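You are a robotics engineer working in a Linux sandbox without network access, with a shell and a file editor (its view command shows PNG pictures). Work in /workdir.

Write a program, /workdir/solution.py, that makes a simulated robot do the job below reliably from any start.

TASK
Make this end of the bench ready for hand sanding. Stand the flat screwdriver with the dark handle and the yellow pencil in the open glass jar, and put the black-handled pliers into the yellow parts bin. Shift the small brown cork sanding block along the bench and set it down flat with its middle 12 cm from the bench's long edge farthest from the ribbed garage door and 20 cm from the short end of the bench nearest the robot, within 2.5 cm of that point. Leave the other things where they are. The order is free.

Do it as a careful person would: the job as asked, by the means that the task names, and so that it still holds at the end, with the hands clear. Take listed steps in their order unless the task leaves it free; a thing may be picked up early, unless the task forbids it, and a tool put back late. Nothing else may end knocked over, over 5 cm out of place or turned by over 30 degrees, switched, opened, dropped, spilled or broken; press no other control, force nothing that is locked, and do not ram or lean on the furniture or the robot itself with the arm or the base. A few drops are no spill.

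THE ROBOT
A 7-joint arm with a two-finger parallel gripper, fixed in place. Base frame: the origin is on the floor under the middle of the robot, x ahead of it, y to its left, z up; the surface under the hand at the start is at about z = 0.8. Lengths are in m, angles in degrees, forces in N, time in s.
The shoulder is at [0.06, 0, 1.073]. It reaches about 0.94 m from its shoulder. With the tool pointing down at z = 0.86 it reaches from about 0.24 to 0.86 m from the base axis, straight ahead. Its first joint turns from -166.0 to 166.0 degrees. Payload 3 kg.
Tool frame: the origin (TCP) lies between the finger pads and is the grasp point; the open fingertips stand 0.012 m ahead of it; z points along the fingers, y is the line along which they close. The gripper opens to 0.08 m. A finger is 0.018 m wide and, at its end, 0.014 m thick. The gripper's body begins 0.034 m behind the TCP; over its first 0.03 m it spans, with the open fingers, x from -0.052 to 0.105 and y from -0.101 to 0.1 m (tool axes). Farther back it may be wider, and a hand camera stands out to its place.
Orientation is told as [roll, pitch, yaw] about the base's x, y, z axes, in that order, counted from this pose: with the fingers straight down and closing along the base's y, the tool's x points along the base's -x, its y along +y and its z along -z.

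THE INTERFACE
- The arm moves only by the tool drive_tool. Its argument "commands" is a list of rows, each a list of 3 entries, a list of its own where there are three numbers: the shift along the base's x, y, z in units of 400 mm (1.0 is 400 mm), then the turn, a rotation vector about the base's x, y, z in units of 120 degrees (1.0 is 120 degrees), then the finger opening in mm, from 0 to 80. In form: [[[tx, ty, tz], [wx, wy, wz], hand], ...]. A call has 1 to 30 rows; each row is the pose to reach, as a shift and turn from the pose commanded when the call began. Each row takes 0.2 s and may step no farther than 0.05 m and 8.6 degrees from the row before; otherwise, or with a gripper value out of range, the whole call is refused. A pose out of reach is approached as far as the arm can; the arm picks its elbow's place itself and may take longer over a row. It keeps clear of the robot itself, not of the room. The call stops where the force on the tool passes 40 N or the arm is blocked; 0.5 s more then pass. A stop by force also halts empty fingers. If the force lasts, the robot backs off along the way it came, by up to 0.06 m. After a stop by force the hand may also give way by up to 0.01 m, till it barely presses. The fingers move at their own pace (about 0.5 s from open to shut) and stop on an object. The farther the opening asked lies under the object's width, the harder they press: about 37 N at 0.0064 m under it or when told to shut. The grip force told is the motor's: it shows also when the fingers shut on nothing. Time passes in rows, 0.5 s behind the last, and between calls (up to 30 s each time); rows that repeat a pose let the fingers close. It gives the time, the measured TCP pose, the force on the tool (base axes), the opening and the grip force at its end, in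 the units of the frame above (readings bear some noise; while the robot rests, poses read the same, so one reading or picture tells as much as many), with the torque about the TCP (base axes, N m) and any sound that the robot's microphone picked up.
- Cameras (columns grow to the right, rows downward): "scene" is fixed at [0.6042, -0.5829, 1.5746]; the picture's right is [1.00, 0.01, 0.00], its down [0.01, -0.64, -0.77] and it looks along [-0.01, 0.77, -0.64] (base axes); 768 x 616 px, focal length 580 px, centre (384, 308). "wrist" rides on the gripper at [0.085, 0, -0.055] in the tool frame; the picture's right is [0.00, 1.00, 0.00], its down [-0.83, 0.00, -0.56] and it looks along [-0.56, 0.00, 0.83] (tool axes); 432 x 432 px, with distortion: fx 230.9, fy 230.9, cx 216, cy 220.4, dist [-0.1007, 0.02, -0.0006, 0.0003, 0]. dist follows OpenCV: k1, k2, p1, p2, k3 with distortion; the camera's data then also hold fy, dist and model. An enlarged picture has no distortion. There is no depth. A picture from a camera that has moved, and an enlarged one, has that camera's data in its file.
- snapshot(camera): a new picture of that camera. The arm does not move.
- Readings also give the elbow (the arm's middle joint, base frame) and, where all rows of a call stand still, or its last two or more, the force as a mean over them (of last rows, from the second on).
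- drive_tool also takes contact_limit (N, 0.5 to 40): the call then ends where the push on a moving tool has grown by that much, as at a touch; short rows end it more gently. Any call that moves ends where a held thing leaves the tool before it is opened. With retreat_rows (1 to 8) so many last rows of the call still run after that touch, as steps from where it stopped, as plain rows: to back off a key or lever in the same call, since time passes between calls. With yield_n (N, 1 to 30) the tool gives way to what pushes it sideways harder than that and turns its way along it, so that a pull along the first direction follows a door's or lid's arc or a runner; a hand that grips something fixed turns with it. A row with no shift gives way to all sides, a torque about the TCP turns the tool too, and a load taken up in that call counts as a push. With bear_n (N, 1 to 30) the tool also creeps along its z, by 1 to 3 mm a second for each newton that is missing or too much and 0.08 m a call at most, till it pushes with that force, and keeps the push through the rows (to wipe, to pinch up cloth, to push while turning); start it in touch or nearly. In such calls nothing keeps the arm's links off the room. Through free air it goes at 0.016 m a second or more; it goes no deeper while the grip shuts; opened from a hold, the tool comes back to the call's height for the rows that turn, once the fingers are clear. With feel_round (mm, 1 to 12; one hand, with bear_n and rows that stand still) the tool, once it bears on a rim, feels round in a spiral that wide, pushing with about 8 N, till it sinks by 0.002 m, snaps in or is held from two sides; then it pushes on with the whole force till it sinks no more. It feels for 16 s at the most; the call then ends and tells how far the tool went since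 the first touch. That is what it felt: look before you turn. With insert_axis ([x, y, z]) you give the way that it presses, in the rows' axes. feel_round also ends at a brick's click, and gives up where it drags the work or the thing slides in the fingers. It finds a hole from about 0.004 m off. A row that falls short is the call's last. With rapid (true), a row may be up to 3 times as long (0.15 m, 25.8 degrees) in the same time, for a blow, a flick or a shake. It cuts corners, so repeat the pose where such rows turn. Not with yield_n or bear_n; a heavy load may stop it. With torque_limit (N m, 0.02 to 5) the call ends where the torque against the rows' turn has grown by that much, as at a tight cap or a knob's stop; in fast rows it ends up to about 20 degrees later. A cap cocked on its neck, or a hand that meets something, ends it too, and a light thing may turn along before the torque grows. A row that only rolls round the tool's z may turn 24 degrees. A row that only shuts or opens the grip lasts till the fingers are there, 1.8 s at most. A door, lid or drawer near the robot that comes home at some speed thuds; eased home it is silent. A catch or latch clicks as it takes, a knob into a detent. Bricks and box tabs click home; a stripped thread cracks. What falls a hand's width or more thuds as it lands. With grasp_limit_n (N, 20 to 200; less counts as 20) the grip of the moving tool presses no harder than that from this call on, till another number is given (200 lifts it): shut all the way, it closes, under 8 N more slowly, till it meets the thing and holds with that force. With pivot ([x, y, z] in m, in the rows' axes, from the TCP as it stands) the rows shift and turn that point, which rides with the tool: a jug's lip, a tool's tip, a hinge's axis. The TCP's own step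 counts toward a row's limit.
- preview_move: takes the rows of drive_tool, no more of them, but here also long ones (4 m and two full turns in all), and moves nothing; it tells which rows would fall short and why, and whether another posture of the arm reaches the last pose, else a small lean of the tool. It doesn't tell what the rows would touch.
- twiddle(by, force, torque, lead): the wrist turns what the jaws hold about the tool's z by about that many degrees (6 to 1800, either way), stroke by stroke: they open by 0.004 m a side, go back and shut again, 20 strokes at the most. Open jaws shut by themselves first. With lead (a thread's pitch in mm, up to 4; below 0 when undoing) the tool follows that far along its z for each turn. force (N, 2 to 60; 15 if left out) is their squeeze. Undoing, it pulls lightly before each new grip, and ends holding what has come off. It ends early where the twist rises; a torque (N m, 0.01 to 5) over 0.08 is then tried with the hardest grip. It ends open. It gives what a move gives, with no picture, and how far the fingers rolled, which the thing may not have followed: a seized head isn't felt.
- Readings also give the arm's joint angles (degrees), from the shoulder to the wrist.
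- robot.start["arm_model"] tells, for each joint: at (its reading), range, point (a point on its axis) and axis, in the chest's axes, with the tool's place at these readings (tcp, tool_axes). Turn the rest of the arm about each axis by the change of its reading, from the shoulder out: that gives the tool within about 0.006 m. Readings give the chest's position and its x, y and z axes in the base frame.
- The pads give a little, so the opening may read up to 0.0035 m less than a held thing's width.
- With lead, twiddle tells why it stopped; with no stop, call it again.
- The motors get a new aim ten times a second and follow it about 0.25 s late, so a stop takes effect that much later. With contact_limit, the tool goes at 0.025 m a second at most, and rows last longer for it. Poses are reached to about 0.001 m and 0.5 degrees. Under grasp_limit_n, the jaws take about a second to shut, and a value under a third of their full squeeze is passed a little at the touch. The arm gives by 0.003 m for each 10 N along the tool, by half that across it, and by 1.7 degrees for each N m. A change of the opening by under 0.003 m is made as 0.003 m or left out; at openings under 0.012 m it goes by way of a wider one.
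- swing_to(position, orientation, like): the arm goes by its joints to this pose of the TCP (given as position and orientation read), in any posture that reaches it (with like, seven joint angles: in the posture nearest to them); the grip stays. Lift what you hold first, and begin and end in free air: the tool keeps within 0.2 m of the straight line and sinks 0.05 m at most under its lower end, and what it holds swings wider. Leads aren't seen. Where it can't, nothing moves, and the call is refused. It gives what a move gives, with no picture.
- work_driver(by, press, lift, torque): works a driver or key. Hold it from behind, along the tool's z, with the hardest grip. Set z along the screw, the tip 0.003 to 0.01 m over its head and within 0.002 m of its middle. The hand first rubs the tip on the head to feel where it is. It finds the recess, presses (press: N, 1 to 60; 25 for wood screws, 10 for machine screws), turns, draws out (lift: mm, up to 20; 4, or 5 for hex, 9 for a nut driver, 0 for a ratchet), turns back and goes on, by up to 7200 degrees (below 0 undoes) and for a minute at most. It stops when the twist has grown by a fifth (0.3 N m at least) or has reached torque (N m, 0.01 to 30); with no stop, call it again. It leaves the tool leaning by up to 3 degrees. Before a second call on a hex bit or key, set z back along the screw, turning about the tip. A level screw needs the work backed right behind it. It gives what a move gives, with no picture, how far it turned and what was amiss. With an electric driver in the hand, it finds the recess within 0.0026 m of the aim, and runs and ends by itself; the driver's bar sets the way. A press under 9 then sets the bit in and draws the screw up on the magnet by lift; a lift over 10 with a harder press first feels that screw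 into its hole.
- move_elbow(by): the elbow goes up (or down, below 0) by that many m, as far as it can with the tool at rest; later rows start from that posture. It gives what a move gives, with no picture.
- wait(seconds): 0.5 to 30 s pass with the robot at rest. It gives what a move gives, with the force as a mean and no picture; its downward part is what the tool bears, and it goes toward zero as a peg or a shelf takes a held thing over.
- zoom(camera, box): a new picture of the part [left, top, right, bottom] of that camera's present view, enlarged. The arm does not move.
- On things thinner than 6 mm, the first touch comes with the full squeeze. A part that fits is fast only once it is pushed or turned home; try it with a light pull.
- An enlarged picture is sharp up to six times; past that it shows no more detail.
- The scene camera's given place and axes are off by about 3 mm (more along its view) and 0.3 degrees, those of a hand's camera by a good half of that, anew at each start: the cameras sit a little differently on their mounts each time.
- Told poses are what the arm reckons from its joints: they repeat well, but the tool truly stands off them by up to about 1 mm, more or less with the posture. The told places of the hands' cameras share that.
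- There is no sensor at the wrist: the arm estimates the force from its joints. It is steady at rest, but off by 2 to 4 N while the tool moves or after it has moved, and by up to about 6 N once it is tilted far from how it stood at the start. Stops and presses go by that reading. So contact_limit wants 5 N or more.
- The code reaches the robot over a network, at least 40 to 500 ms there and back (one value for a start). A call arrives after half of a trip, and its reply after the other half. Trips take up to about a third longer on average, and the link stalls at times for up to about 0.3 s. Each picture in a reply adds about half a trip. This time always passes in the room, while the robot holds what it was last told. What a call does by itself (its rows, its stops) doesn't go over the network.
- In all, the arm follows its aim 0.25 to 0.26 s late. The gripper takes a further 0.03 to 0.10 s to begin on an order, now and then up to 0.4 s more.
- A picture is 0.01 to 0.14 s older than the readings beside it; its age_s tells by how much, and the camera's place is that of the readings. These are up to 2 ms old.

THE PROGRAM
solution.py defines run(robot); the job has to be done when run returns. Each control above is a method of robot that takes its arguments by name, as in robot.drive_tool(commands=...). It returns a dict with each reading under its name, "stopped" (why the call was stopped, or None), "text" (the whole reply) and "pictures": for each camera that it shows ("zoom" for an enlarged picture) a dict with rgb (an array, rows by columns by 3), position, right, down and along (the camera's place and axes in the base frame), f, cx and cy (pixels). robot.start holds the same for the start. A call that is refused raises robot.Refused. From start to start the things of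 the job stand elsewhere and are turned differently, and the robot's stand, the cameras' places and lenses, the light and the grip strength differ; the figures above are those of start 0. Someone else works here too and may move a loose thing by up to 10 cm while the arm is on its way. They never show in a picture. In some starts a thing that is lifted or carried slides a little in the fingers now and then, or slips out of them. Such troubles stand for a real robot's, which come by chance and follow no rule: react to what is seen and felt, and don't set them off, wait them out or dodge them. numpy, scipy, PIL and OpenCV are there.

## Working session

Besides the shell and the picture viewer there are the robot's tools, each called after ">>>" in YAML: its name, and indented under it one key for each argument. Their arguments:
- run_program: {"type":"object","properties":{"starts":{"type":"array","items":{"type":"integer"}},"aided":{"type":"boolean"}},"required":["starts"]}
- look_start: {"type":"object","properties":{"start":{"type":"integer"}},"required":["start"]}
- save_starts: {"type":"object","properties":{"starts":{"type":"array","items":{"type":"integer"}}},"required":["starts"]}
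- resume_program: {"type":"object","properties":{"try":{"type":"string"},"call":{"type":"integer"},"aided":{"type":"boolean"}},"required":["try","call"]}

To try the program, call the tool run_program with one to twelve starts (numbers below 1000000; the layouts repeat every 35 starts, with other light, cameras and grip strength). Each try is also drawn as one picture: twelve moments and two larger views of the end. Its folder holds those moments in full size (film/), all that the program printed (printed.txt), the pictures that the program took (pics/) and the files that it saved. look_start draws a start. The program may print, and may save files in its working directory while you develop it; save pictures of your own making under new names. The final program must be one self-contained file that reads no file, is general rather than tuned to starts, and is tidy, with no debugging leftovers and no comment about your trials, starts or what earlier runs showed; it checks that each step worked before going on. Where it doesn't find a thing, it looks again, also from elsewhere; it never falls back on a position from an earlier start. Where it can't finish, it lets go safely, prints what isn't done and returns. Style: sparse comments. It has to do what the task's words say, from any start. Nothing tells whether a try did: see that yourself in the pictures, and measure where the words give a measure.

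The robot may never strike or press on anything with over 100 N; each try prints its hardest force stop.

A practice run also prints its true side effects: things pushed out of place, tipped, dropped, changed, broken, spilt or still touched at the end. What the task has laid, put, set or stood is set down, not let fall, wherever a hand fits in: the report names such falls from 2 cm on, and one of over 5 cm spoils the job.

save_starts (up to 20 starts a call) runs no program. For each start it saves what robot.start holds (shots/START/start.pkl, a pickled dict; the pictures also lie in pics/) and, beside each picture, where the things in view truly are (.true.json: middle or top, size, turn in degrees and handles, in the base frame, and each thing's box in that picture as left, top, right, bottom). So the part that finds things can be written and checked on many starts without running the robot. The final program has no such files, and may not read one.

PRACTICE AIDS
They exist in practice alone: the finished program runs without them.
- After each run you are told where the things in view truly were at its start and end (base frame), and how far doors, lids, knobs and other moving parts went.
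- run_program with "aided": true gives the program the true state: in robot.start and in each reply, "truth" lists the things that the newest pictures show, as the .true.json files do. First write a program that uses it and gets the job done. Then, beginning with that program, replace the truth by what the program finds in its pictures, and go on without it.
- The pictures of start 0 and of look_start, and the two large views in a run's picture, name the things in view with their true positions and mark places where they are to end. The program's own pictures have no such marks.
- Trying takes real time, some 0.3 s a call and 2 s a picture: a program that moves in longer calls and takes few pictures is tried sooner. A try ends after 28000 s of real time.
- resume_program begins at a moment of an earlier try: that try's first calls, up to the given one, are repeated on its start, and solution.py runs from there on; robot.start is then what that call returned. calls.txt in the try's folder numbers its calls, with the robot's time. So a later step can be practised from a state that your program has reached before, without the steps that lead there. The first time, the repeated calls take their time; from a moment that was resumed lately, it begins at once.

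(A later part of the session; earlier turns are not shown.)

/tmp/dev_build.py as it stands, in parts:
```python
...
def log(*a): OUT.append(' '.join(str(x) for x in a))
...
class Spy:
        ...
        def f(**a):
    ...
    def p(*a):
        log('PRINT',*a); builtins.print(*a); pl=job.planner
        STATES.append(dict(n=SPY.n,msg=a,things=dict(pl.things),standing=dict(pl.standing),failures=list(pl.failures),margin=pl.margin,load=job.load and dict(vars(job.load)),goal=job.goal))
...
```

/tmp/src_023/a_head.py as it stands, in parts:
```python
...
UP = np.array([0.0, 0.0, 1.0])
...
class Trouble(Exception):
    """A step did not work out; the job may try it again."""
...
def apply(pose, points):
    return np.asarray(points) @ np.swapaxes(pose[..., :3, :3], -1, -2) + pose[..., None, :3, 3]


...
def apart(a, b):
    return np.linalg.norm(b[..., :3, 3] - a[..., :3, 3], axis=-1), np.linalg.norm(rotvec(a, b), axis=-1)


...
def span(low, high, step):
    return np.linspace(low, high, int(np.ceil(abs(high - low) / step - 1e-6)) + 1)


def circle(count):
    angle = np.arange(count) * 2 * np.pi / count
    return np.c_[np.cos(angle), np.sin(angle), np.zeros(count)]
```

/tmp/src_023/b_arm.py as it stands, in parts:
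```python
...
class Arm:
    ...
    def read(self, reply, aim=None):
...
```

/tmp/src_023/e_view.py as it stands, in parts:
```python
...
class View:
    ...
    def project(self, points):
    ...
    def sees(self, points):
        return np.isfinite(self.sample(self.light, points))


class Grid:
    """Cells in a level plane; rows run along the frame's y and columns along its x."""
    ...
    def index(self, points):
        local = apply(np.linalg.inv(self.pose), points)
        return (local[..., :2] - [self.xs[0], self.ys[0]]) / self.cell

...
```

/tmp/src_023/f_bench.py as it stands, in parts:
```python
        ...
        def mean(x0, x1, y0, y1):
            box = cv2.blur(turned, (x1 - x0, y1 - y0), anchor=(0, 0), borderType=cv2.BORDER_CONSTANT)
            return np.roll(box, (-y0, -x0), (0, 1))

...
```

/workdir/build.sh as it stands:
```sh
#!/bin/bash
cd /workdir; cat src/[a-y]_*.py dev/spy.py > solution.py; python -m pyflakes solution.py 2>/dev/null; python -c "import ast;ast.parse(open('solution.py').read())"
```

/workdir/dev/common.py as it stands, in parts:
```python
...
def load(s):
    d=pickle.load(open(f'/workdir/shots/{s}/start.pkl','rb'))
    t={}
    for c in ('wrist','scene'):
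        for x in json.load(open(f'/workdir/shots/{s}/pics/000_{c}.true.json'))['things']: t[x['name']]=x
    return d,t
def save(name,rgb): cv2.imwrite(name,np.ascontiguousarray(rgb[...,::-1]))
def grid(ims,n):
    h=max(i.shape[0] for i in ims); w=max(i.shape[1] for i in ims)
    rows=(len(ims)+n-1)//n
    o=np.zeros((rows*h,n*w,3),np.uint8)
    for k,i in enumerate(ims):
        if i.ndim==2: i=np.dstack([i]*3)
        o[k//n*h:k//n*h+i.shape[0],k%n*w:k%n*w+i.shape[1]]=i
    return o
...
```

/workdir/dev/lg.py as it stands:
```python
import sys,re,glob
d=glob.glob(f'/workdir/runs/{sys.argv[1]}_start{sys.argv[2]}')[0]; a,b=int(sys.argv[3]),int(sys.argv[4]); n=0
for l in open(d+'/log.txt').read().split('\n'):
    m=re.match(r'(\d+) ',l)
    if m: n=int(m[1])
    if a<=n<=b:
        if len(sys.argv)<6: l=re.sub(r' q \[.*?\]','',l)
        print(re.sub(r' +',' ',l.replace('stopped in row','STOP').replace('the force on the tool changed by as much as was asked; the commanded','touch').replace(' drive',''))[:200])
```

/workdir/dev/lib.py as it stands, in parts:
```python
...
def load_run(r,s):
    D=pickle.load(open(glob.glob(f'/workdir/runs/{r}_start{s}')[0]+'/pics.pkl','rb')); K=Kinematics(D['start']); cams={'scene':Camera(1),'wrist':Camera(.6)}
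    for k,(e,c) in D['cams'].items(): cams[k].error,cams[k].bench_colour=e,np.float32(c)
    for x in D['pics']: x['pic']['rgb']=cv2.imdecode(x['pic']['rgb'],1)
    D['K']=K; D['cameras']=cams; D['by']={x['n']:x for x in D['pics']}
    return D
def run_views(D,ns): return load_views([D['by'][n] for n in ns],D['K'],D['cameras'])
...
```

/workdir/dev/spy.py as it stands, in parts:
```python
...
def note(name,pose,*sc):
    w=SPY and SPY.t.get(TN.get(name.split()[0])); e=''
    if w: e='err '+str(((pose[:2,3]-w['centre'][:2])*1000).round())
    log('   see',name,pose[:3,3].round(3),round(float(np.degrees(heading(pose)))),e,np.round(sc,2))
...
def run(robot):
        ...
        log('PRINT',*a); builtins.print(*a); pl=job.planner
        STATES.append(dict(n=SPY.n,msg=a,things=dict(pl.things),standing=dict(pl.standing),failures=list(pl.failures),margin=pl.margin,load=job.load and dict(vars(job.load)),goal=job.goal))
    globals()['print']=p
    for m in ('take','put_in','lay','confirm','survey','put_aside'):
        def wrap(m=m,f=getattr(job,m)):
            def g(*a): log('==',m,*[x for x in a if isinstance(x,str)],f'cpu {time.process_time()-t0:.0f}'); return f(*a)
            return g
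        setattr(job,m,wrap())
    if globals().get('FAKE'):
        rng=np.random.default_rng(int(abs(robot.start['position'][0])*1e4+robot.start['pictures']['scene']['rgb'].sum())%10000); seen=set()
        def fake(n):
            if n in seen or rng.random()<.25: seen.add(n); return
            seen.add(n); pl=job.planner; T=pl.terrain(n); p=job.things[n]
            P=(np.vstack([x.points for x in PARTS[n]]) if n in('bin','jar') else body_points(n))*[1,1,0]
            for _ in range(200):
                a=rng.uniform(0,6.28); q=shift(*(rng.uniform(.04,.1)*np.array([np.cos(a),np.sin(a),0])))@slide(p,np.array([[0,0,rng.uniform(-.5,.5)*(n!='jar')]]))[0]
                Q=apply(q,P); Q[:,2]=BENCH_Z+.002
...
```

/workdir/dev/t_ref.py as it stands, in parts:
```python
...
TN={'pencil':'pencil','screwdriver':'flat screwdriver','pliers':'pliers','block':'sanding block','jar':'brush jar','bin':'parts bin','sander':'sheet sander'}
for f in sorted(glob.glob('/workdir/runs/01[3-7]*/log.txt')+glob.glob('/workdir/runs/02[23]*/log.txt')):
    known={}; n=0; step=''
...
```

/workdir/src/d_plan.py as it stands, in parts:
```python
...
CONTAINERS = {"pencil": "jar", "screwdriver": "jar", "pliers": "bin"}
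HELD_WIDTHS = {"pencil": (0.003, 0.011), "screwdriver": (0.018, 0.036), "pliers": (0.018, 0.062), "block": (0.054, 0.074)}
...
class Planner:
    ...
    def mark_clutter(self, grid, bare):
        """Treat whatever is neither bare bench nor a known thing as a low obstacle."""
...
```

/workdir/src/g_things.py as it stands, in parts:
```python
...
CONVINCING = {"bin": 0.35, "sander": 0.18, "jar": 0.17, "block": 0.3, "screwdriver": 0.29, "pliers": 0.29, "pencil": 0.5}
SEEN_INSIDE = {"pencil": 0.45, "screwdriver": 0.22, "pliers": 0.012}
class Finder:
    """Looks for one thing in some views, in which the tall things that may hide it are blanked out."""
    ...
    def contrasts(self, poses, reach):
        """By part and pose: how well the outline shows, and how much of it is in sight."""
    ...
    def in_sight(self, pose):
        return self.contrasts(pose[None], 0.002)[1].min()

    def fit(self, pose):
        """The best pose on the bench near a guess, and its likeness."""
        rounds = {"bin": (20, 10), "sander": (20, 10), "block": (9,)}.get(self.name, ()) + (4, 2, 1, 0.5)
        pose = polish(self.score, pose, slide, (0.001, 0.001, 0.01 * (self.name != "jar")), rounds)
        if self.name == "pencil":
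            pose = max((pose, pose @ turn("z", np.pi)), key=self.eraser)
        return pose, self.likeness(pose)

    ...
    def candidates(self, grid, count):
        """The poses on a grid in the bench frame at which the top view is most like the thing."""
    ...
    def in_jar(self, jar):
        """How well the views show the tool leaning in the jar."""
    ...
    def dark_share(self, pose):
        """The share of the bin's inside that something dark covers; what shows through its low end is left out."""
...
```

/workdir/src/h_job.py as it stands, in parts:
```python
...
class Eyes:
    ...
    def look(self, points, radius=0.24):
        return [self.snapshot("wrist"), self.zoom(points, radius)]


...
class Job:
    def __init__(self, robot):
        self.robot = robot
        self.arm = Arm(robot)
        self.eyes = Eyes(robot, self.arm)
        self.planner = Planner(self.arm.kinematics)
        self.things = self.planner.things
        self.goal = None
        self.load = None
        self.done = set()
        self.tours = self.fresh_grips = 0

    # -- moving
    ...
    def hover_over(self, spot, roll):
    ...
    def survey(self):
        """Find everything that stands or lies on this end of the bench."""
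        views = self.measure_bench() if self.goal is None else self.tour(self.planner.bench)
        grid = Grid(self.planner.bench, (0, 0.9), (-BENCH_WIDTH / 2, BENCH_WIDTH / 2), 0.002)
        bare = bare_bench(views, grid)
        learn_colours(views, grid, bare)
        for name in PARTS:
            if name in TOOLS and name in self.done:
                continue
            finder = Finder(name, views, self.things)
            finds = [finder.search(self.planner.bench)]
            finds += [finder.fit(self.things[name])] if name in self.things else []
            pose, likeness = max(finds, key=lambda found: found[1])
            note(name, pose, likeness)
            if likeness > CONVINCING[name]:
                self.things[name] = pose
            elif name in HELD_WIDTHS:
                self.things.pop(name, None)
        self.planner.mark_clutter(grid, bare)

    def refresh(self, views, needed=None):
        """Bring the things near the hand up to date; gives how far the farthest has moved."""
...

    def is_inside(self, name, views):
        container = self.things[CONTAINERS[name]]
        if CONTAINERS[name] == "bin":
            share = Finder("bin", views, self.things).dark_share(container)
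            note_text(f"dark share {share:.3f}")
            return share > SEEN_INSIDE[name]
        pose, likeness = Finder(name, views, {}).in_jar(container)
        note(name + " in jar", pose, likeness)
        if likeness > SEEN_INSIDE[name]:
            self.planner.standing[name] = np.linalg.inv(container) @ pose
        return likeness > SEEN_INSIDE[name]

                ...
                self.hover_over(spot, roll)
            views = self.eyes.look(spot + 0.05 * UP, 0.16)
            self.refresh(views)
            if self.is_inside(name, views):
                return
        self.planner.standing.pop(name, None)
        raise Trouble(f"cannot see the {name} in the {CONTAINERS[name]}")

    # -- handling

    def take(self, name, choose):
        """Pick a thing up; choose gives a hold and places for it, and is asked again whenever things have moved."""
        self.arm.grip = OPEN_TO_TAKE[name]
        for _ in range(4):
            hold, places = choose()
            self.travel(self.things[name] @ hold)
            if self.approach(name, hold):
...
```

```bash
cd /workdir/dev && python lg.py 027 115 125 142; cat vw.py; cat lib.py
```

```text
127 292.8 [0.616, 0.296, 1.125] F 2.2 op 0.031 screwdriver t103 inhand [71. -1. 41.] 
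128 299.8 [0.607, 0.304, 1.068] F 2.0 op 0.031 screwdriver t103 inhand [71. -0. 40.] 
129 306.7 [0.599, 0.313, 1.01] F 0.6 op 0.031 screwdriver t103 inhand [72. 0. 41.] 
130 310.2 [0.599, 0.312, 0.989] F 2.8 op 0.031 screwdriver t103 inhand [71. 0. 40.] STOP 13: touch po 
131 312.0 [0.599, 0.312, 0.989] F 2.7 op 0.031 screwdriver t103 inhand [71. 0. 40.] 
 put screwdriver: cost 0.0011 left 0.007
 see jar [0.581 0.33 0.8 ] 135 err [ 0. -0.] [0.43 0.42 0.54]
 hold screwdriver [66. 0. 41.] 33 -> [66. 0. 41.] 33
 MOVED flat screwdriver [0.586, 0.325, 0.909] [0.58, 0.33, 0.903] 135.0 135.0 tilt 113
 MOVED pencil [0.575, 0.326, 0.871] [0.582, 0.326, 0.865] 111.0 112.0 tilt 145
134 315.2 [0.599, 0.312, 0.989] F 2.8 op 0.0462 
135 316.7 [0.599, 0.312, 1.008] F 0.7 op 0.0462 
136 318.8 [0.599, 0.312, 1.126] F 1.0 op 0.0462 
== confirm screwdriver cpu 34
 see screwdriver in jar [0.56 0.334 0.911] 67 err [-20. 4.] [0.26]
 see block [ 0.402 -0.051 0.8 ] -45 err [-0. 0.] [0.87 0.87 1.2 ]
== take block cpu 35
141 328.7 [0.451, 0.039, 1.032] F 0.8 op 0.0801 
142 331.2 [0.402, -0.052, 0.994] F 0.9 op 0.0801 
 see block [ 0.402 -0.051 0.8 ] -45 err [-0. 0.] [0.88 0.88 2.03]
from lib import *
import sys
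ims=[]
for a in sys.argv[1:]:
    r,s,ns=a.split(':'); D=load_run(r,s)
    for n in map(int,ns.split(',')):
        x=D['by'][n]; th=dict(x['things'])
        if x['held']: th[x['held'][0]]=x['pose']@np.linalg.inv(x['held'][1])
        im=draw(run_views(D,[n])[0],th,400); cv2.putText(im,f'{s}:{n}',(4,14),0,.5,(0,255,0)); ims.append(im)
save('/workdir/v.png',grid(ims,3))
import glob,os
from common import *
for f in sorted(glob.glob('/workdir/src/[a-y]_*.py')): exec(compile(open(f).read(),f,'exec'))
def truth_things(t,bench_=None):
    th={}
    def F(k,dy=0): return flat(*t[k]['centre'][:2],np.radians(t[k]['yaw']+dy))
    if 'pencil' in t: th['pencil']=F('pencil',-90)@PENCIL.resting
    if 'flat screwdriver' in t: th['screwdriver']=F('flat screwdriver')@SCREWDRIVER.resting
    if 'pliers' in t: th['pliers']=F('pliers')@shift(0,0.007)@PLIERS.resting
    if 'sanding block' in t: th['block']=F('sanding block')
    if 'brush jar' in t: th['jar']=F('brush jar')
    if 'parts bin' in t: th['bin']=F('parts bin',-90)
    if 'sheet sander' in t: th['sander']=F('sheet sander')
    elif bench_ is not None:
        c,u,v,a=bench_; th['sander']=flat(*(c+.1095*u+.3247*v),np.radians(a+142))
    return th
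def true_bench(t):
    c,u,v,a=bench(t); return flat(*(c+.42*v),np.arctan2(u[1],u[0]))
def survey_dirs(): return sorted(glob.glob('/workdir/runs/00[89]_start*'),key=lambda d:int(d.split('start')[1]))
def load_views(L,K,cams):
    views=[]
    for l in L:
        v=View(l['pic'],cams[l['cam']]); sol=[apply(l['pose'],p) for p in fingers(l['opening'])+[PALM]]
        if l['cam']=='scene': sol+=K.solids(l['q'])+[apply(l['pose'],p) for p in FITTINGS]
        v.hide(sol); views.append(v)
    return views
def load_survey(d):
    D=pickle.load(open(d+'/survey.pkl','rb')); K=Kinematics(D['start']); cams={'scene':Camera(1),'wrist':Camera(.6)}
    s=int(d.split('start')[1]); t=load(s%35)[1]
    return s,load_views(D['log'],K,cams),t,cams
def load_cal(d):
    s,V,t,cams=load_survey(d); b,cs=pickle.load(open(d+'/cal.pkl','rb'))
    for c,(e,col) in zip(cams.values(),cs): c.error,c.bench_colour=e,np.float32(col)
    return s,V,t,b
def overlay(v,name,pose,size=280,cue=None,draw=True):
    eye=apply(np.linalg.inv(pose),v.pose[None,:3,3])[0]
    P=[v.project(apply(pose,sum(p.edges(eye,1e-5)).reshape(-1,3)/2)) for p in PARTS[name]]
    A=np.vstack(P)
    if not np.isfinite(A).all(): return None
    c=(A.min(0)+A.max(0))/2; h=(A.max(0)-A.min(0)).max()*.62
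    if (c<0).any() or (c>v.size).any(): return None
    k=size/2/h; M=np.array([[k,0,size/2-k*(c[0]-.5)],[0,k,size/2-k*(c[1]-.5)]])
    src=(255*np.clip(v.rgb/200,0,1)**.7).astype(np.uint8) if cue is None else np.dstack([np.nan_to_num(v.cue(cue)*255).clip(0,255).astype(np.uint8)]*3)
    im=cv2.warpAffine(src,M,(size,size),flags=cv2.INTER_LINEAR)
    for p,col in zip(P,[(0,255,255),(255,0,255),(0,255,0)]):
        if draw:
            for x in (p-c)*k+size/2: cv2.circle(im,(int(round(x[0])),int(round(x[1]))),1,col,-1)
    return im
def load_run(r,s):
    D=pickle.load(open(glob.glob(f'/workdir/runs/{r}_start{s}')[0]+'/pics.pkl','rb')); K=Kinematics(D['start']); cams={'scene':Camera(1),'wrist':Camera(.6)}
    for k,(e,c) in D['cams'].items(): cams[k].error,cams[k].bench_colour=e,np.float32(c)
    for x in D['pics']: x['pic']['rgb']=cv2.imdecode(x['pic']['rgb'],1)
    D['K']=K; D['cameras']=cams; D['by']={x['n']:x for x in D['pics']}
    return D
def run_views(D,ns): return load_views([D['by'][n] for n in ns],D['K'],D['cameras'])
def draw(v,things,h=420,cue=None):
    im=(255*np.clip(v.rgb/220,0,1)**.7).astype(np.uint8) if cue is None else np.dstack([np.nan_to_num(v.cue(cue)*200+40).clip(0,255).astype(np.uint8)]*3)
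    k=h/im.shape[0]; im=cv2.resize(im,None,fx=k,fy=k,interpolation=cv2.INTER_AREA); m=cv2.resize(np.isnan(v.light).astype(np.uint8),im.shape[1::-1],interpolation=cv2.INTER_NEAREST)
    cv2.drawContours(im,cv2.findContours(m,cv2.RETR_LIST,cv2.CHAIN_APPROX_NONE)[0],-1,(255,0,0),1)
    for n,p in things.items():
        for part in PARTS[n.split()[0]]:
            P=v.project(sum(part.edges(p[None],v.pose[:3,3],1e-5)).reshape(-1,3)/2)*k
            for x in P[np.isfinite(P).all(1)].clip(-9,5000): cv2.circle(im,(int(x[0]),int(x[1])),0,(0,255,255) if ' ' not in n else (255,0,255),-1)
    return im
def file_pic(path):
    p=json.load(open(path+'.json')); p=dict(p.get('camera',p)) if isinstance(p.get('camera'),dict) else p
    p['rgb']=cv2.imread(path+'.png')[...,::-1]; return p
def first_tours(part=None):
    """(tag, views of the start and first tour, true bench)"""
    jobs=[('s',d) for d in survey_dirs()]+[('r',d) for d in sorted(glob.glob('/workdir/runs/01[1-9]_start*')+glob.glob('/workdir/runs/0[2-9]*_start*')) if os.path.exists(d+'/pics.pkl')]
    for kind,d in (jobs if part is None else jobs[part::2]):
        s=int(d.split('start')[1]); tb=true_bench(load(s%35)[1])
        if kind=='s': V=load_survey(d)[1]
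        else:
            D=load_run(d.split('/')[-1][:3],s); P=[x for x in D['pics'] if not x['things']]
            if not P: continue
            cams={'scene':Camera(1),'wrist':Camera(.6)}
            if P[0]['cam']!='scene': P=[dict(P[0],cam='scene',pic=file_pic(d+'/pics/000_scene'))]+P
            V=load_views(P[:10],D['K'],cams)
        yield d.split('/')[-1].replace('_start',':'),V,tb
```

```bash
cd /workdir/dev && python vw.py 027:115:132,133,137,138
```

```text
(no output)
```

View /workdir/v.png

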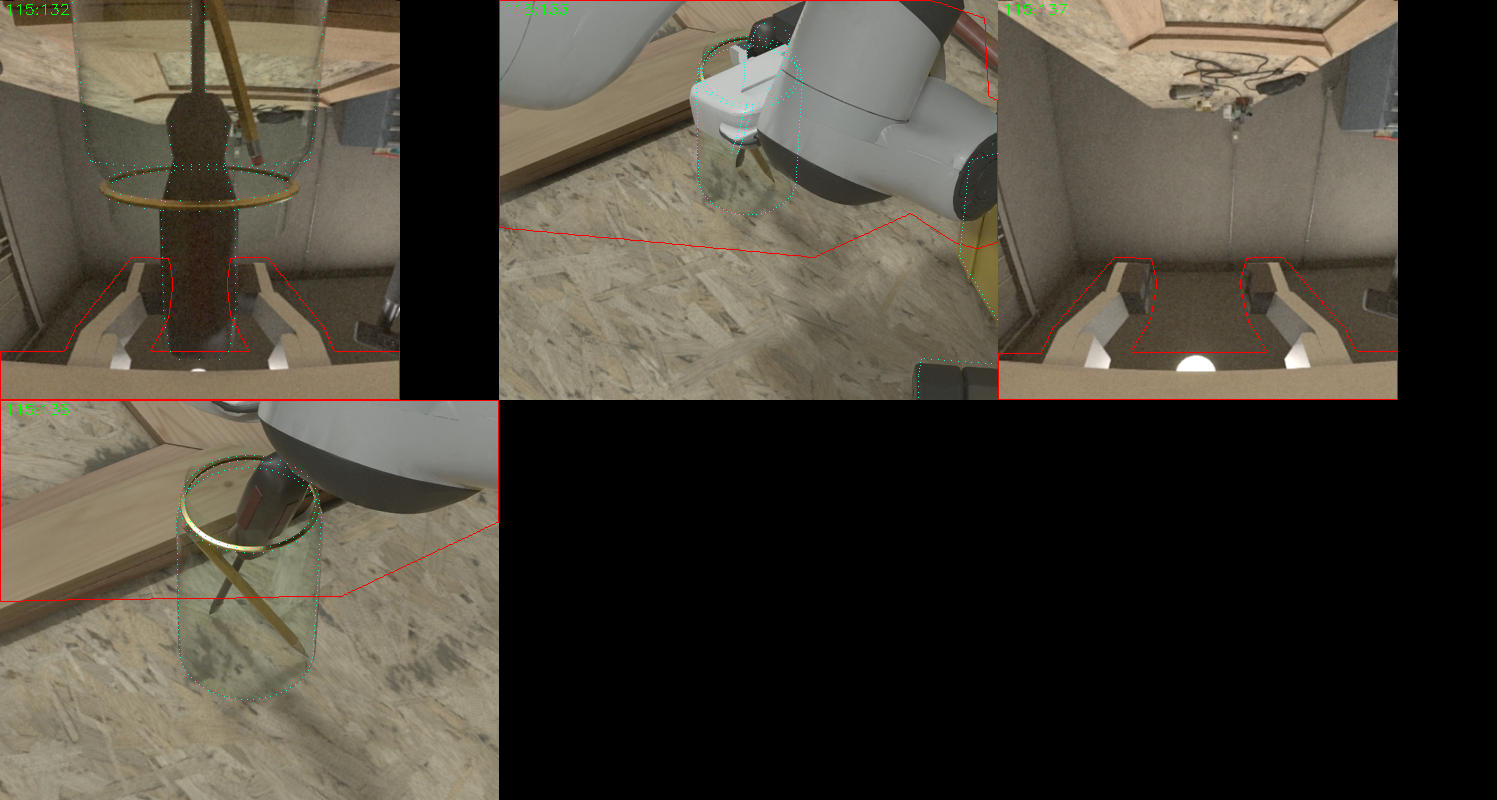

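```bash
cd /workdir/dev && cat > t_conf.py <<'EOF'
from lib import *
import re,sys
ds=sorted(glob.glob('/workdir/runs/01[3-9]_start*')+glob.glob('/workdir/runs/02[0-9]_start*'))[int(sys.argv[1])::2]
for d in ds:
    if not os.path.exists(d+'/pics.pkl'): continue
    r,s=d.split('/')[-1].split('_start'); D=None; n=0
    for l in open(d+'/log.txt').read().split('\n'):
        m=re.match(r'(\d+) ',l)
        if m: n=int(m[1])
        m=re.match(r' +see (\w+) in jar',l)
        if m:
            D=D or load_run(r,s)
            if n+2 not in D['by']: continue
            V=run_views(D,[n+1,n+2]); jar=D['by'][n+1]['things']['jar']; f=Finder(m[1],V,{}); p,lk=f.in_jar(jar)
            P=apply(jar,[(0,0,z) for z in span(.02,.16,.02)])
            print(f'{r}:{s}:{n+1}',m[1][:3],'%.2f'%lk,'sight',f.contrasts(p[None],.002)[1][:,0].round(2),'jar seen',[round(float(v.sees(P).mean()),1) for v in V],flush=True)
EOF
(timeout 560 python t_conf.py 0 > o0.txt 2>&1 &) ; timeout 560 python t_conf.py 1 > o1.txt 2>&1; sleep 10; cat o0.txt o1.txt | sort -k2,3 | awk '{print}' | head -120
```

```text
023:107:70 pen 0.44 sight [2.26] jar seen [1.0, 1.0]
023:112:42 pen 0.45 sight [0.81] jar seen [0.5, 1.0]
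023:113:42 pen 0.56 sight [1.62] jar seen [1.0, 0.4]
017:97:45 pen 0.57 sight [0.74] jar seen [0.5, 0.9]
023:107:73 pen 0.58 sight [1.28] jar seen [1.0, 1.0]
022:97:43 pen 0.59 sight [0.71] jar seen [0.5, 0.9]
023:104:68 pen 0.59 sight [2.4] jar seen [1.0, 0.9]
026:113:42 pen 0.59 sight [1.66] jar seen [1.0, 0.4]
017:94:47 pen 0.64 sight [0.95] jar seen [0.5, 0.6]
023:110:41 pen 0.64 sight [1.09] jar seen [0.5, 0.4]
017:92:45 pen 0.68 sight [1.8] jar seen [0.5, 1.0]
027:115:72 pen 0.68 sight [2.4] jar seen [1.0, 0.8]
013:83:70 pen 0.69 sight [2.4] jar seen [1.0, 1.0]
013:84:68 pen 0.69 sight [2.4] jar seen [1.0, 0.9]
013:90:70 pen 0.70 sight [2.4] jar seen [1.0, 0.9]
017:102:47 pen 0.71 sight [1.2] jar seen [0.5, 1.0]
023:111:69 pen 0.71 sight [2.08] jar seen [0.8, 1.0]
026:108:73 pen 0.71 sight [2.4] jar seen [1.0, 0.8]
013:76:72 pen 0.72 sight [2.05] jar seen [0.8, 1.0]
013:77:41 pen 0.72 sight [1.73] jar seen [0.5, 1.0]
017:101:88 pen 0.72 sight [2.19] jar seen [1.0, 0.8]
017:103:48 pen 0.72 sight [1.62] jar seen [0.4, 1.0]
023:108:74 pen 0.72 sight [2.4] jar seen [1.0, 0.8]
026:115:70 pen 0.72 sight [2.4] jar seen [1.0, 0.8]
013:74:69 pen 0.73 sight [2.4] jar seen [1.0, 0.8]
023:109:42 pen 0.73 sight [1.8] jar seen [0.5, 1.0]
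023:115:70 pen 0.73 sight [2.4] jar seen [1.0, 0.9]
022:96:72 pen 0.74 sight [2.4] jar seen [1.0, 0.9]
023:105:68 pen 0.74 sight [2.4] jar seen [1.0, 0.8]
023:106:68 pen 0.74 sight [2.4] jar seen [1.0, 1.0]
027:111:71 pen 0.74 sight [2.05] jar seen [0.8, 1.0]
014:91:42 pen 0.75 sight [1.94] jar seen [1.0, 0.6]
017:99:73 pen 0.75 sight [2.4] jar seen [1.0, 0.9]
013:88:68 pen 0.76 sight [2.19] jar seen [1.0, 1.0]
017:93:74 pen 0.76 sight [1.59] jar seen [1.0, 0.4]
013:89:41 pen 0.77 sight [1.8] jar seen [0.5, 1.0]
026:103:42 pen 0.78 sight [1.62] jar seen [0.4, 1.0]
017:100:49 pen 0.79 sight [1.27] jar seen [1.0, 0.2]
013:86:68 pen 0.80 sight [1.73] jar seen [1.0, 0.2]
014:87:94 pen 0.80 sight [2.4] jar seen [1.0, 0.9]
013:85:45 pen 0.81 sight [2.29] jar seen [1.0, 0.8]
013:82:41 pen 0.82 sight [1.8] jar seen [0.5, 1.0]
023:114:69 pen 0.82 sight [2.4] jar seen [1.0, 0.8]
027:114:71 pen 0.82 sight [2.4] jar seen [1.0, 0.8]
017:95:47 pen 0.84 sight [2.01] jar seen [1.0, 0.8]
017:98:45 pen 0.84 sight [1.69] jar seen [1.0, 0.5]
027:105:99 pen 0.84 sight [2.01] jar seen [1.0, 0.6]
017:95:166 scr 0.03 sight [0.21 0.1 ] jar seen [0.0, 0.0]
013:90:127 scr 0.06 sight [0.12 0.  ] jar seen [0.0, 0.0]
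026:115:159 scr 0.07 sight [0.19 0.  ] jar seen [0.9, 0.0]
026:108:189 scr 0.10 sight [0.33 0.31] jar seen [0.0, 0.5]
026:115:128 scr 0.10 sight [0.12 0.52] jar seen [0.0, 0.1]
026:115:134 scr 0.14 sight [1.82 1.52] jar seen [1.0, 1.0]
023:108:163 scr 0.16 sight [0.08 0.78] jar seen [0.0, 0.5]
023:115:224 scr 0.17 sight [0.21 0.16] jar seen [0.0, 0.2]
023:112:129 scr 0.18 sight [1.03 0.  ] jar seen [0.1, 1.0]
023:113:100 scr 0.18 sight [0.2  0.18] jar seen [1.0, 0.0]
017:100:121 scr 0.19 sight [0.46 0.  ] jar seen [1.0, 0.0]
017:97:145 scr 0.20 sight [0.58 0.  ] jar seen [0.0, 1.0]
026:113:98 scr 0.20 sight [0.65 0.  ] jar seen [1.0, 0.0]
026:115:131 scr 0.21 sight [0.85 0.6 ] jar seen [1.0, 1.0]
023:104:140 scr 0.23 sight [0.12 0.89] jar seen [0.0, 0.5]
023:112:132 scr 0.24 sight [0.69 0.6 ] jar seen [1.0, 1.0]
013:86:182 scr 0.26 sight [1.78 0.57] jar seen [0.0, 1.0]
026:115:164 scr 0.26 sight [1.82 0.99] jar seen [1.0, 1.0]
027:115:137 scr 0.26 sight [0.17 0.1 ] jar seen [0.0, 0.2]
013:82:99 scr 0.33 sight [0.5 1.2] jar seen [0.8, 0.8]
023:114:168 scr 0.33 sight [0.41 0.21] jar seen [0.0, 0.0]
017:95:169 scr 0.35 sight [1.78 1.78] jar seen [1.0, 1.0]
013:77:128 scr 0.36 sight [2.32 1.2 ] jar seen [0.2, 1.0]
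013:90:131 scr 0.36 sight [1.93 1.36] jar seen [1.0, 1.0]
017:100:124 scr 0.36 sight [0.73 0.83] jar seen [1.0, 0.2]
013:88:171 scr 0.37 sight [0.95 1.2 ] jar seen [0.0, 1.0]
013:74:125 scr 0.38 sight [0.14 0.78] jar seen [1.0, 0.4]
017:98:118 scr 0.39 sight [2.23 1.2 ] jar seen [0.2, 1.0]
023:115:227 scr 0.39 sight [1.82 1.82] jar seen [1.0, 1.0]
026:108:193 scr 0.39 sight [1.94 1.94] jar seen [1.0, 1.0]
023:108:167 scr 0.40 sight [1.94 1.94] jar seen [1.0, 1.0]
017:92:113 scr 0.42 sight [1.61 1.2 ] jar seen [0.0, 1.0]
022:97:135 scr 0.46 sight [0.98 0.71] jar seen [1.0, 1.0]
023:110:103 scr 0.46 sight [1.27 1.04] jar seen [1.0, 1.0]
027:111:341 scr 0.46 sight [1.37 1.2 ] jar seen [0.1, 1.0]
017:94:123 scr 0.47 sight [0.37 1.2 ] jar seen [0.0, 0.8]
017:97:148 scr 0.47 sight [0.66 0.58] jar seen [1.0, 1.0]
022:96:155 scr 0.48 sight [0.51 1.2 ] jar seen [1.0, 0.9]
026:113:101 scr 0.48 sight [1.93 1.64] jar seen [1.0, 1.0]
027:114:175 scr 0.49 sight [0.54 0.21] jar seen [0.0, 0.0]
023:111:174 scr 0.50 sight [1.2 1.2] jar seen [0.0, 1.0]
017:93:145 scr 0.52 sight [1.08 1.2 ] jar seen [0.0, 1.0]
013:89:102 scr 0.53 sight [1.99 1.2 ] jar seen [0.2, 1.0]
023:109:101 scr 0.54 sight [1.16 1.2 ] jar seen [0.2, 0.8]
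023:113:103 scr 0.54 sight [1.91 1.91] jar seen [1.0, 1.0]
013:85:132 scr 0.55 sight [1.03 1.2 ] jar seen [0.0, 1.0]
026:103:129 scr 0.58 sight [0.66 1.2 ] jar seen [0.8, 0.9]
013:76:174 scr 0.59 sight [1.2 1.2] jar seen [0.0, 1.0]
017:101:188 scr 0.59 sight [0.41 0.99] jar seen [0.0, 0.4]
013:83:154 scr 0.61 sight [0.74 1.2 ] jar seen [0.0, 0.9]
023:107:163 scr 0.62 sight [1.7 1.2] jar seen [0.1, 1.0]
027:105:206 scr 0.62 sight [1.28 1.2 ] jar seen [0.2, 0.8]
023:106:152 scr 0.63 sight [1.03 1.2 ] jar seen [0.0, 1.0]
017:103:110 scr 0.64 sight [0.66 1.2 ] jar seen [0.4, 0.9]
023:105:152 scr 0.65 sight [1.28 1.2 ] jar seen [0.1, 0.9]
014:87:179 scr 0.66 sight [2.15 1.2 ] jar seen [0.1, 1.0]
017:99:158 scr 0.66 sight [1.2 1.2] jar seen [0.0, 1.0]
014:91:100 scr 0.67 sight [2.28 1.2 ] jar seen [0.2, 1.0]
017:102:146 scr 0.69 sight [1.66 1.2 ] jar seen [0.0, 1.0]
013:84:130 scr 0.75 sight [1.16 1.2 ] jar seen [0.0, 1.0]
```

```bash
cd /workdir/dev && cat t_sv.py | head -40; grep -h -A7 "== survey" ../runs/01[3-9]*/log.txt ../runs/02*/log.txt >/dev/null; python - <<'EOF'
import glob,re
out={}
for f in glob.glob('/workdir/runs/01[3-9]*/log.txt')+glob.glob('/workdir/runs/02*/log.txt'):
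    for l in open(f):
        m=re.match(r' +see (\w+) \[.*\[([\d.]+) *\]\s*$',l)
        if m: out.setdefault(m[1],[]).append((float(m[2]),f.split('/')[-2].replace('_start',':')))
for k,v in out.items(): v.sort(); print(k,len(v),v[:7],v[len(v)//2][0])
EOF
```

```text
from lib import *
import sys,time
TN={'pencil':'pencil','screwdriver':'flat screwdriver','pliers':'pliers','block':'sanding block','jar':'brush jar','bin':'parts bin','sander':'sheet sander'}
def one(tag,V,b,tt):
    th={}; o=tag; t0=time.time()
    for n in PARTS:
        f=Finder(n,V,th); p,l=f.search(b); th[n]=p; e=np.linalg.norm((p-tt[n])[:2,3])*1000 if n in tt else -1
        o+=f' {n[:3]} {l:.2f}'+(f'!!{e:.0f}' if e>10 else '')
        if n in TOOLS:
            g=Grid(b,(-.1,.9),(-.5,.5),.002); C=list(f.candidates(g,8)); rank=[k for k,c in enumerate(C) if apart(c,tt[n])[0]<.02]
            fl=[f.fit(c) for c in C if apart(c,tt[n])[0]>.1]; fl=[l for p,l in fl if apart(p,tt[n])[0]>.1]
            o+=f'(r{rank[0] if rank else "X"} f{max(fl+[0]):.2f})'
    print(o,flush=True)
for a in sys.argv[1:]:
    if a.startswith('old'):
        for d in survey_dirs()[int(a[3])::2]:
            s,V,t,b=load_cal(d); one(str(s),V,b,truth_things(t,bench(t)))
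    else:
        r,s=a.split(':'); D=load_run(r,s); k=max(i for i,x in enumerate(D['pics']) if not x['things']); P=D['pics'][max(0,k-7):k+1]
        one(a,run_views(D,[x['n'] for x in P]),D['bench'],truth_things(P[-1]['truth']))
bin 87 [(0.53, '023:109'), (0.6, '023:113'), (0.6, '026:113'), (0.62, '017:94'), (0.65, '023:108'), (0.65, '026:108'), (0.66, '017:96')] 0.72
sander 87 [(0.19, '017:96'), (0.19, '017:96'), (0.22, '017:96'), (0.23, '017:96'), (0.25, '017:96'), (0.26, '017:96'), (0.26, '017:96')] 0.39
jar 87 [(0.16, '026:115'), (0.2, '026:115'), (0.21, '017:101'), (0.28, '017:101'), (0.29, '023:109'), (0.29, '023:113'), (0.29, '026:113')] 0.51
block 87 [(0.59, '017:101'), (0.62, '023:109'), (0.65, '013:84'), (0.66, '017:101'), (0.69, '017:101'), (0.69, '017:95'), (0.72, '013:88')] 0.87
screwdriver 86 [(0.22, '026:115'), (0.31, '026:115'), (0.35, '017:101'), (0.38, '013:88'), (0.38, '017:96'), (0.38, '017:96'), (0.38, '017:96')] 0.44
pliers 81 [(0.27, '013:88'), (0.31, '023:109'), (0.34, '027:111'), (0.38, '027:111'), (0.38, '027:111'), (0.42, '013:74'), (0.46, '023:104')] 0.58
pencil 71 [(0.51, '017:98'), (0.53, '027:111'), (0.54, '023:111'), (0.61, '023:112'), (0.63, '013:85'), (0.74, '013:76'), (0.76, '013:74')] 0.87
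```

```bash
cd /workdir/dev && cat > t_conf2.py <<'EOF'
from lib import *
for a in '017:95:166,169 013:90:127,131 026:108:189,193 023:108:163,167 023:115:224,227 023:112:129,132 023:113:100,103 017:100:121,124 017:97:145,148 026:113:98,101 026:115:128,131,134 026:115:159,164'.split():
    r,s,ns=a.split(':'); D=load_run(r,s); ns=list(map(int,ns.split(','))); V=run_views(D,[n+k for n in ns for k in (0,1)])
    f=Finder('screwdriver',V,{}); p,lk=f.in_jar(D['by'][ns[-1]]['things']['jar']); c=f.contrasts(p[None],.002)
    print(a,'%.2f'%lk,c[0][:,0].round(2),c[1][:,0].round(2),p[:3,3].round(3),D['by'][ns[-1]]['truth'].get('flat screwdriver',{}).get('centre'),flush=True)
D=load_run('026','115'); first=[x['n'] for x in D['pics'] if not x['things']]; V0=run_views(D,first)
print([ (x['n'],x['things']['screwdriver'][:2,3].round(3)) for x in D['pics'] if 'screwdriver' in x['things']][-3:])
EOF
python t_conf2.py; python lg.py 026 115 135 220 | grep -E "see (screw|jar)|==|PRINT"
```

```text
017:95:166,169 0.35 [0.47 0.31] [1.78 1.78] [0.398 0.768 0.905] [0.395, 0.774, 0.904]
013:90:127,131 0.36 [0.61 0.28] [1.93 1.36] [0.164 0.583 0.907] [0.162, 0.585, 0.903]
026:108:189,193 0.41 [0.6  0.34] [1.94 2.94] [0.628 0.294 0.911] [0.627, 0.297, 0.904]
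023:108:163,167 0.42 [0.57 0.37] [1.94 2.93] [0.627 0.297 0.907] None
023:115:224,227 0.41 [0.41 0.4 ] [1.82 1.92] [0.58  0.329 0.907] None
023:112:129,132 0.27 [0.6  0.17] [1.72 0.61] [0.357 0.68  0.907] None
023:113:100,103 0.54 [0.53 0.58] [1.91 1.91] [0.818 0.239 0.907] None
017:100:121,124 0.34 [0.51 0.28] [0.79 0.81] [ 0.742 -0.176  0.907] [0.743, -0.175, 0.903]
017:97:145,148 0.28 [0.26 0.35] [1.3  0.55] [0.42  0.823 0.898] [0.412, 0.801, 0.909]
026:113:98,101 0.48 [0.44 0.58] [1.99 1.64] [0.807 0.252 0.913] [0.809, 0.254, 0.911]
026:115:128,131,134 0.16 [0.22 0.13] [1.87 1.21] [0.609 0.315 0.902] [0.555, 0.356, 0.962]
026:115:159,164 0.14 [0.25 0.11] [2.32 1.25] [0.595 0.33  0.909] [0.555, 0.356, 0.962]
[(157, array([0.734, 0.6  ])), (159, array([0.734, 0.6  ])), (160, array([0.734, 0.6  ]))]
 see jar [0.581 0.331 0.8 ] 135 err [-0. 1.] [0.16]
 see screwdriver [0.734 0.6 0.812] -49 err [179. 244.] [0.31]
== take screwdriver cpu 40
PRINT screwdriver: found no way to bring the screwdriver into the jar
== put_aside cpu 42
== survey cpu 42
 see jar [0.581 0.331 0.8 ] 135 err [-0. 1.] [0.2]
 see screwdriver [0.715 0.615 0.812] -49 err [160. 259.] [0.22]
== confirm screwdriver cpu 52
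 see screwdriver in jar [0.623 0.326 0.905] 83 err [ 68. -30.] [0.15]
 see screwdriver in jar [0.587 0.336 0.911] 130 err [ 32. -20.] [0.26]
== take block cpu 52
== lay cpu 53
```

```bash
cd /workdir && python - <<'EOF'
import re
p='src/h_job.py'; s=open(p).read()
s=s.replace('''        self.done = set()
        self.tours''','''        self.done = set()
        self.first_seen = {}
        self.tours''')
s=s.replace('''            if likeness > CONVINCING[name]:
                self.things[name] = pose
            elif name in HELD_WIDTHS:
                self.things.pop(name, None)
        self.planner.mark_clutter(grid, bare)
''','''            if likeness > CONVINCING[name] and not self.is_lookalike(name, pose, likeness):
                self.things[name] = pose
                self.first_seen.setdefault(name, (views, pose))
            elif name in HELD_WIDTHS:
                self.things.pop(name, None)
        self.planner.mark_clutter(grid, bare)

    def is_lookalike(self, name, pose, likeness):
        """Whether the spot looked much the same when the thing was first found somewhere else."""
        views, first = self.first_seen.get(name, (None, pose))
        return apart(first, pose)[0] > 0.2 and Finder(name, views, {}).fit(pose)[1] > 0.6 * likeness
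''')
a=s.index('    def is_inside(self'); b=s.index('    # -- handling')
s=s[:a]+'''    def evidence_inside(self, name, views):
        """How plainly the views show a tool in its container; 1 is just enough."""
        container = self.things[CONTAINERS[name]]
        if CONTAINERS[name] == "bin":
            return Finder("bin", views, self.things).dark_share(container) / SEEN_INSIDE[name]
        finder = Finder(name, views, {})
        pose, likeness = finder.in_jar(container)
        note(name + " in jar", pose, likeness)
        if likeness < SEEN_INSIDE[name] or finder.in_sight(pose) < 0.5:
            return 0.0
        self.planner.standing[name] = np.linalg.inv(container) @ pose
        return likeness / SEEN_INSIDE[name]

    def confirm(self, name):
        """Look for a tool in its container, from other places if need be."""
        views = []
        for roll, needed in ((None, 1.5), (0, 1.2), (1.6, 1.0)):
            spot = self.things[CONTAINERS[name]][:3, 3]
            if roll is not None:
                self.hover_over(spot, roll)
            views += self.eyes.look(spot + 0.05 * UP, 0.16)
            self.refresh(views[-2:])
            if self.evidence_inside(name, views) > needed:
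                return
        self.planner.standing.pop(name, None)
        raise Trouble(f"cannot see the {name} in the {CONTAINERS[name]}")

'''+s[b:]
open(p,'w').write(s)
p='dev/spy.py'; s=open(p).read()
s=s.replace("    if globals().get('FAKE'):","""    ev=job.evidence_inside
    def ev2(n,v): e=ev(n,v); log('   dark share' if n=='pliers' else '   evidence',f'{e:.2f}'); return e
    job.evidence_inside=ev2
    if globals().get('FAKE'):""")
open(p,'w').write(s)
EOF
./build.sh; cd dev; cat > t_la.py <<'EOF'
from lib import *
import re
D=load_run('026','115'); first=[x['n'] for x in D['pics'] if not x['things']]; V0=run_views(D,first[-10:])
f=Finder('screwdriver',V0,{}); p=D['by'][157]['things']['screwdriver']; print('decoy',f.likeness(p),f.fit(p)[1])
# re-found things: likeness of their new places in the first views
for d in sorted(glob.glob('/workdir/runs/01[3-9]_start*')+glob.glob('/workdir/runs/02[0-9]_start*')):
    if not os.path.exists(d+'/pics.pkl'): continue
    L=open(d+'/log.txt').read()
    if L.count('== survey')<2: continue
    r,s=d.split('/')[-1].split('_start'); D=load_run(r,s); V0=run_views(D,[x['n'] for x in D['pics'] if not x['things']][-10:]); first={}; seen=set(); o=''
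    if not V0: continue
    for x in D['pics']:
        for n,p in x['things'].items():
            first.setdefault(n,p); k=(n,tuple((p[:2,3]*30).round()))
            if apart(first[n],p)[0]>.2 and k not in seen: seen.add(k); o+=f' {n[:3]} {Finder(n,V0,{}).fit(p)[1]:.2f}'
    print(r,s,o,flush=True)
EOF
timeout 550 python t_la.py
```

```text
decoy 0.1672050780272606 0.1504037446710101
013 86  pen 0.01 pen 0.01 blo 0.00
013 88  pen 0.02 blo 0.00
017 101  blo 0.00
017 96  scr 0.31 scr 0.31 scr 0.29
023 114  pen -0.00 blo 0.00
023 115  pen 0.01 blo 0.00
026 103  blo 0.00
026 108  blo 0.00
026 115  pen 0.01 scr 0.15 blo 0.00
027 105  pen 0.01 blo 0.00
027 111  pen 0.00
027 114  pen 0.01 blo 0.00
```

```bash
cd /workdir/dev && python lg.py 017 96 0 2000 | grep -E "see (screw)|== [tsl]|PRINT" | head -30
```

```text
== survey cpu 0
 see screwdriver [0.165 0.57 0.812] -123 err [1. 1.] [0.39]
== take pencil cpu 26
PRINT pencil: the hand did not get to its place: it found no way there; nothing moved
== survey cpu 28
 see screwdriver [0.735 0.817 0.812] -93 err [571. 248.] [0.45]
== take pencil cpu 46
PRINT pencil: the hand did not get to its place: it found no way there; nothing moved
== survey cpu 49
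 see screwdriver [0.734 0.813 0.812] -93 err [570. 244.] [0.44]
== take pliers cpu 65
PRINT pliers: the hand did not get to its place: it found no way there; nothing moved
== survey cpu 70
 see screwdriver [0.166 0.571 0.812] -123 err [2. 2.] [0.38]
== take pliers cpu 88
PRINT pliers: the hand did not get to its place: it found no way there; nothing moved
== survey cpu 93
 see screwdriver [0.165 0.571 0.812] -123 err [1. 2.] [0.4]
== take screwdriver cpu 106
PRINT screwdriver: the hand did not get to its place: it found no way there; nothing moved
== survey cpu 107
 see screwdriver [0.165 0.57 0.812] -123 err [1. 1.] [0.41]
== take screwdriver cpu 124
PRINT screwdriver: the hand did not get to its place: it found no way there; nothing moved
== survey cpu 126
 see screwdriver [0.165 0.57 0.812] -123 err [1. 1.] [0.39]
== take pencil cpu 139
PRINT pencil: the hand did not get to its place: it found no way there; nothing moved
== survey cpu 142
 see screwdriver [0.166 0.572 0.812] -123 err [2. 3.] [0.41]
```

```bash
cd /workdir/dev && cat > t_dec.py <<'EOF'
from lib import *
import sys
def crop(v,pose,size=200):
    A=v.project(apply(pose,[(-.14,0,0),(.14,0,0)]))
    if not np.isfinite(A).all(): return None
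    c=A.mean(0); h=np.linalg.norm(A[1]-A[0])*.55+1
    if (c<0).any() or (c>v.size).any(): return None
    k=size/2/h; M=np.array([[k,0,size/2-k*(c[0]-.5)],[0,k,size/2-k*(c[1]-.5)]])
    im=cv2.warpAffine((255*np.clip(v.rgb/200,0,1)**.7).astype(np.uint8),M,(size,size))
    for x in (v.project(apply(pose,[(-.1075,0,0),(0,0,0),(.1075,0,0)]))-c)*k+size/2: cv2.circle(im,(int(x[0]),int(x[1])),2,(0,255,255),-1)
    return im,h
R=[]
name=sys.argv[2]
for d in sorted(glob.glob('/workdir/runs/01[37]_start*')+glob.glob('/workdir/runs/02[37]_start*'))[int(sys.argv[1])::2]:
    if not os.path.exists(d+'/pics.pkl'): continue
    r,s=d.split('/')[-1].split('_start'); D=load_run(r,s); k=max(i for i,x in enumerate(D['pics']) if not x['things']); V=run_views(D,[x['n'] for x in D['pics'][max(0,k-7):k+1]]); th=D['pics'][k+1]['things']
    f=Finder(name,V,{n:p for n,p in th.items() if n in('bin','sander','block')}); C=list(f.candidates(Grid(D['bench'],(-.1,.9),(-.5,.5),.002),10))
    F=[f.fit(c) for c in C if apart(c,th[name])[0]>.1]; p,l=max([x for x in F if apart(x[0],th[name])[0]>.1],key=lambda x:x[1])
    ims=[x for x in (crop(v,p) for v in V) if x]; im=max(ims,key=lambda x:x[1])[0] if ims else np.zeros((200,200,3),np.uint8)
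    t=f.likeness(th[name]); cv2.putText(im,f'{s} {l:.2f} / {t:.2f}',(3,13),0,.45,(0,255,0)); R.append((l,t,r,s,p,im))
pickle.dump(R,open(f'/tmp/dec_{name}{sys.argv[1]}.pkl','wb'))
EOF
(timeout 560 python t_dec.py 0 screwdriver > o0.txt 2>&1 &) ; timeout 560 python t_dec.py 1 screwdriver > o1.txt 2>&1; sleep 15; cat o0.txt o1.txt; python - <<'EOF'
from lib import *
R=sum([pickle.load(open(f'/tmp/dec_screwdriver{k}.pkl','rb')) for k in (0,1)],[]); R.sort(key=lambda x:-x[0])
print([(x[3],round(x[0],2),round(x[1],2)) for x in R]); save('/workdir/v.png',grid([x[5] for x in R[:18]],6))
EOF
```

```text
[('95', np.float64(0.31), np.float64(0.45)), ('106', np.float64(0.29), np.float64(0.41)), ('97', np.float64(0.28), np.float64(0.55)), ('99', np.float64(0.27), np.float64(0.45)), ('102', np.float64(0.27), np.float64(0.37)), ('111', np.float64(0.25), np.float64(0.42)), ('88', np.float64(0.24), np.float64(0.37)), ('104', np.float64(0.24), np.float64(0.43)), ('111', np.float64(0.24), np.float64(0.42)), ('76', np.float64(0.23), np.float64(0.41)), ('77', np.float64(0.23), np.float64(0.43)), ('83', np.float64(0.23), np.float64(0.5)), ('98', np.float64(0.22), np.float64(0.5)), ('100', np.float64(0.22), np.float64(0.5)), ('113', np.float64(0.22), np.float64(0.61)), ('84', np.float64(0.21), np.float64(0.46)), ('86', np.float64(0.21), np.float64(0.55)), ('103', np.float64(0.21), np.float64(0.4)), ('112', np.float64(0.21), np.float64(0.49)), ('74', np.float64(0.2), np.float64(0.39)), ('82', np.float64(0.2), np.float64(0.38)), ('101', np.float64(0.2), np.float64(0.4)), ('90', np.float64(0.2), np.float64(0.62)), ('107', np.float64(0.2), np.float64(0.44)), ('108', np.float64(0.2), np.float64(0.49)), ('110', np.float64(0.2), np.float64(0.44)), ('109', np.float64(0.19), np.float64(0.44)), ('92',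 np.float64(0.19), np.float64(0.48)), ('85', np.float64(0.19), np.float64(0.42)), ('114', np.float64(0.19), np.float64(0.59)), ('94', np.float64(0.19), np.float64(0.39)), ('114', np.float64(0.19), np.float64(0.59)), ('105', np.float64(0.18), np.float64(0.51)), ('105', np.float64(0.18), np.float64(0.5)), ('115', np.float64(0.17), np.float64(0.54)), ('93', np.float64(0.17), np.float64(0.63)), ('96', np.float64(0.17), np.float64(0.38)), ('89', np.float64(0.17), np.float64(0.46)), ('115', np.float64(0.16), np.float64(0.54))]
```

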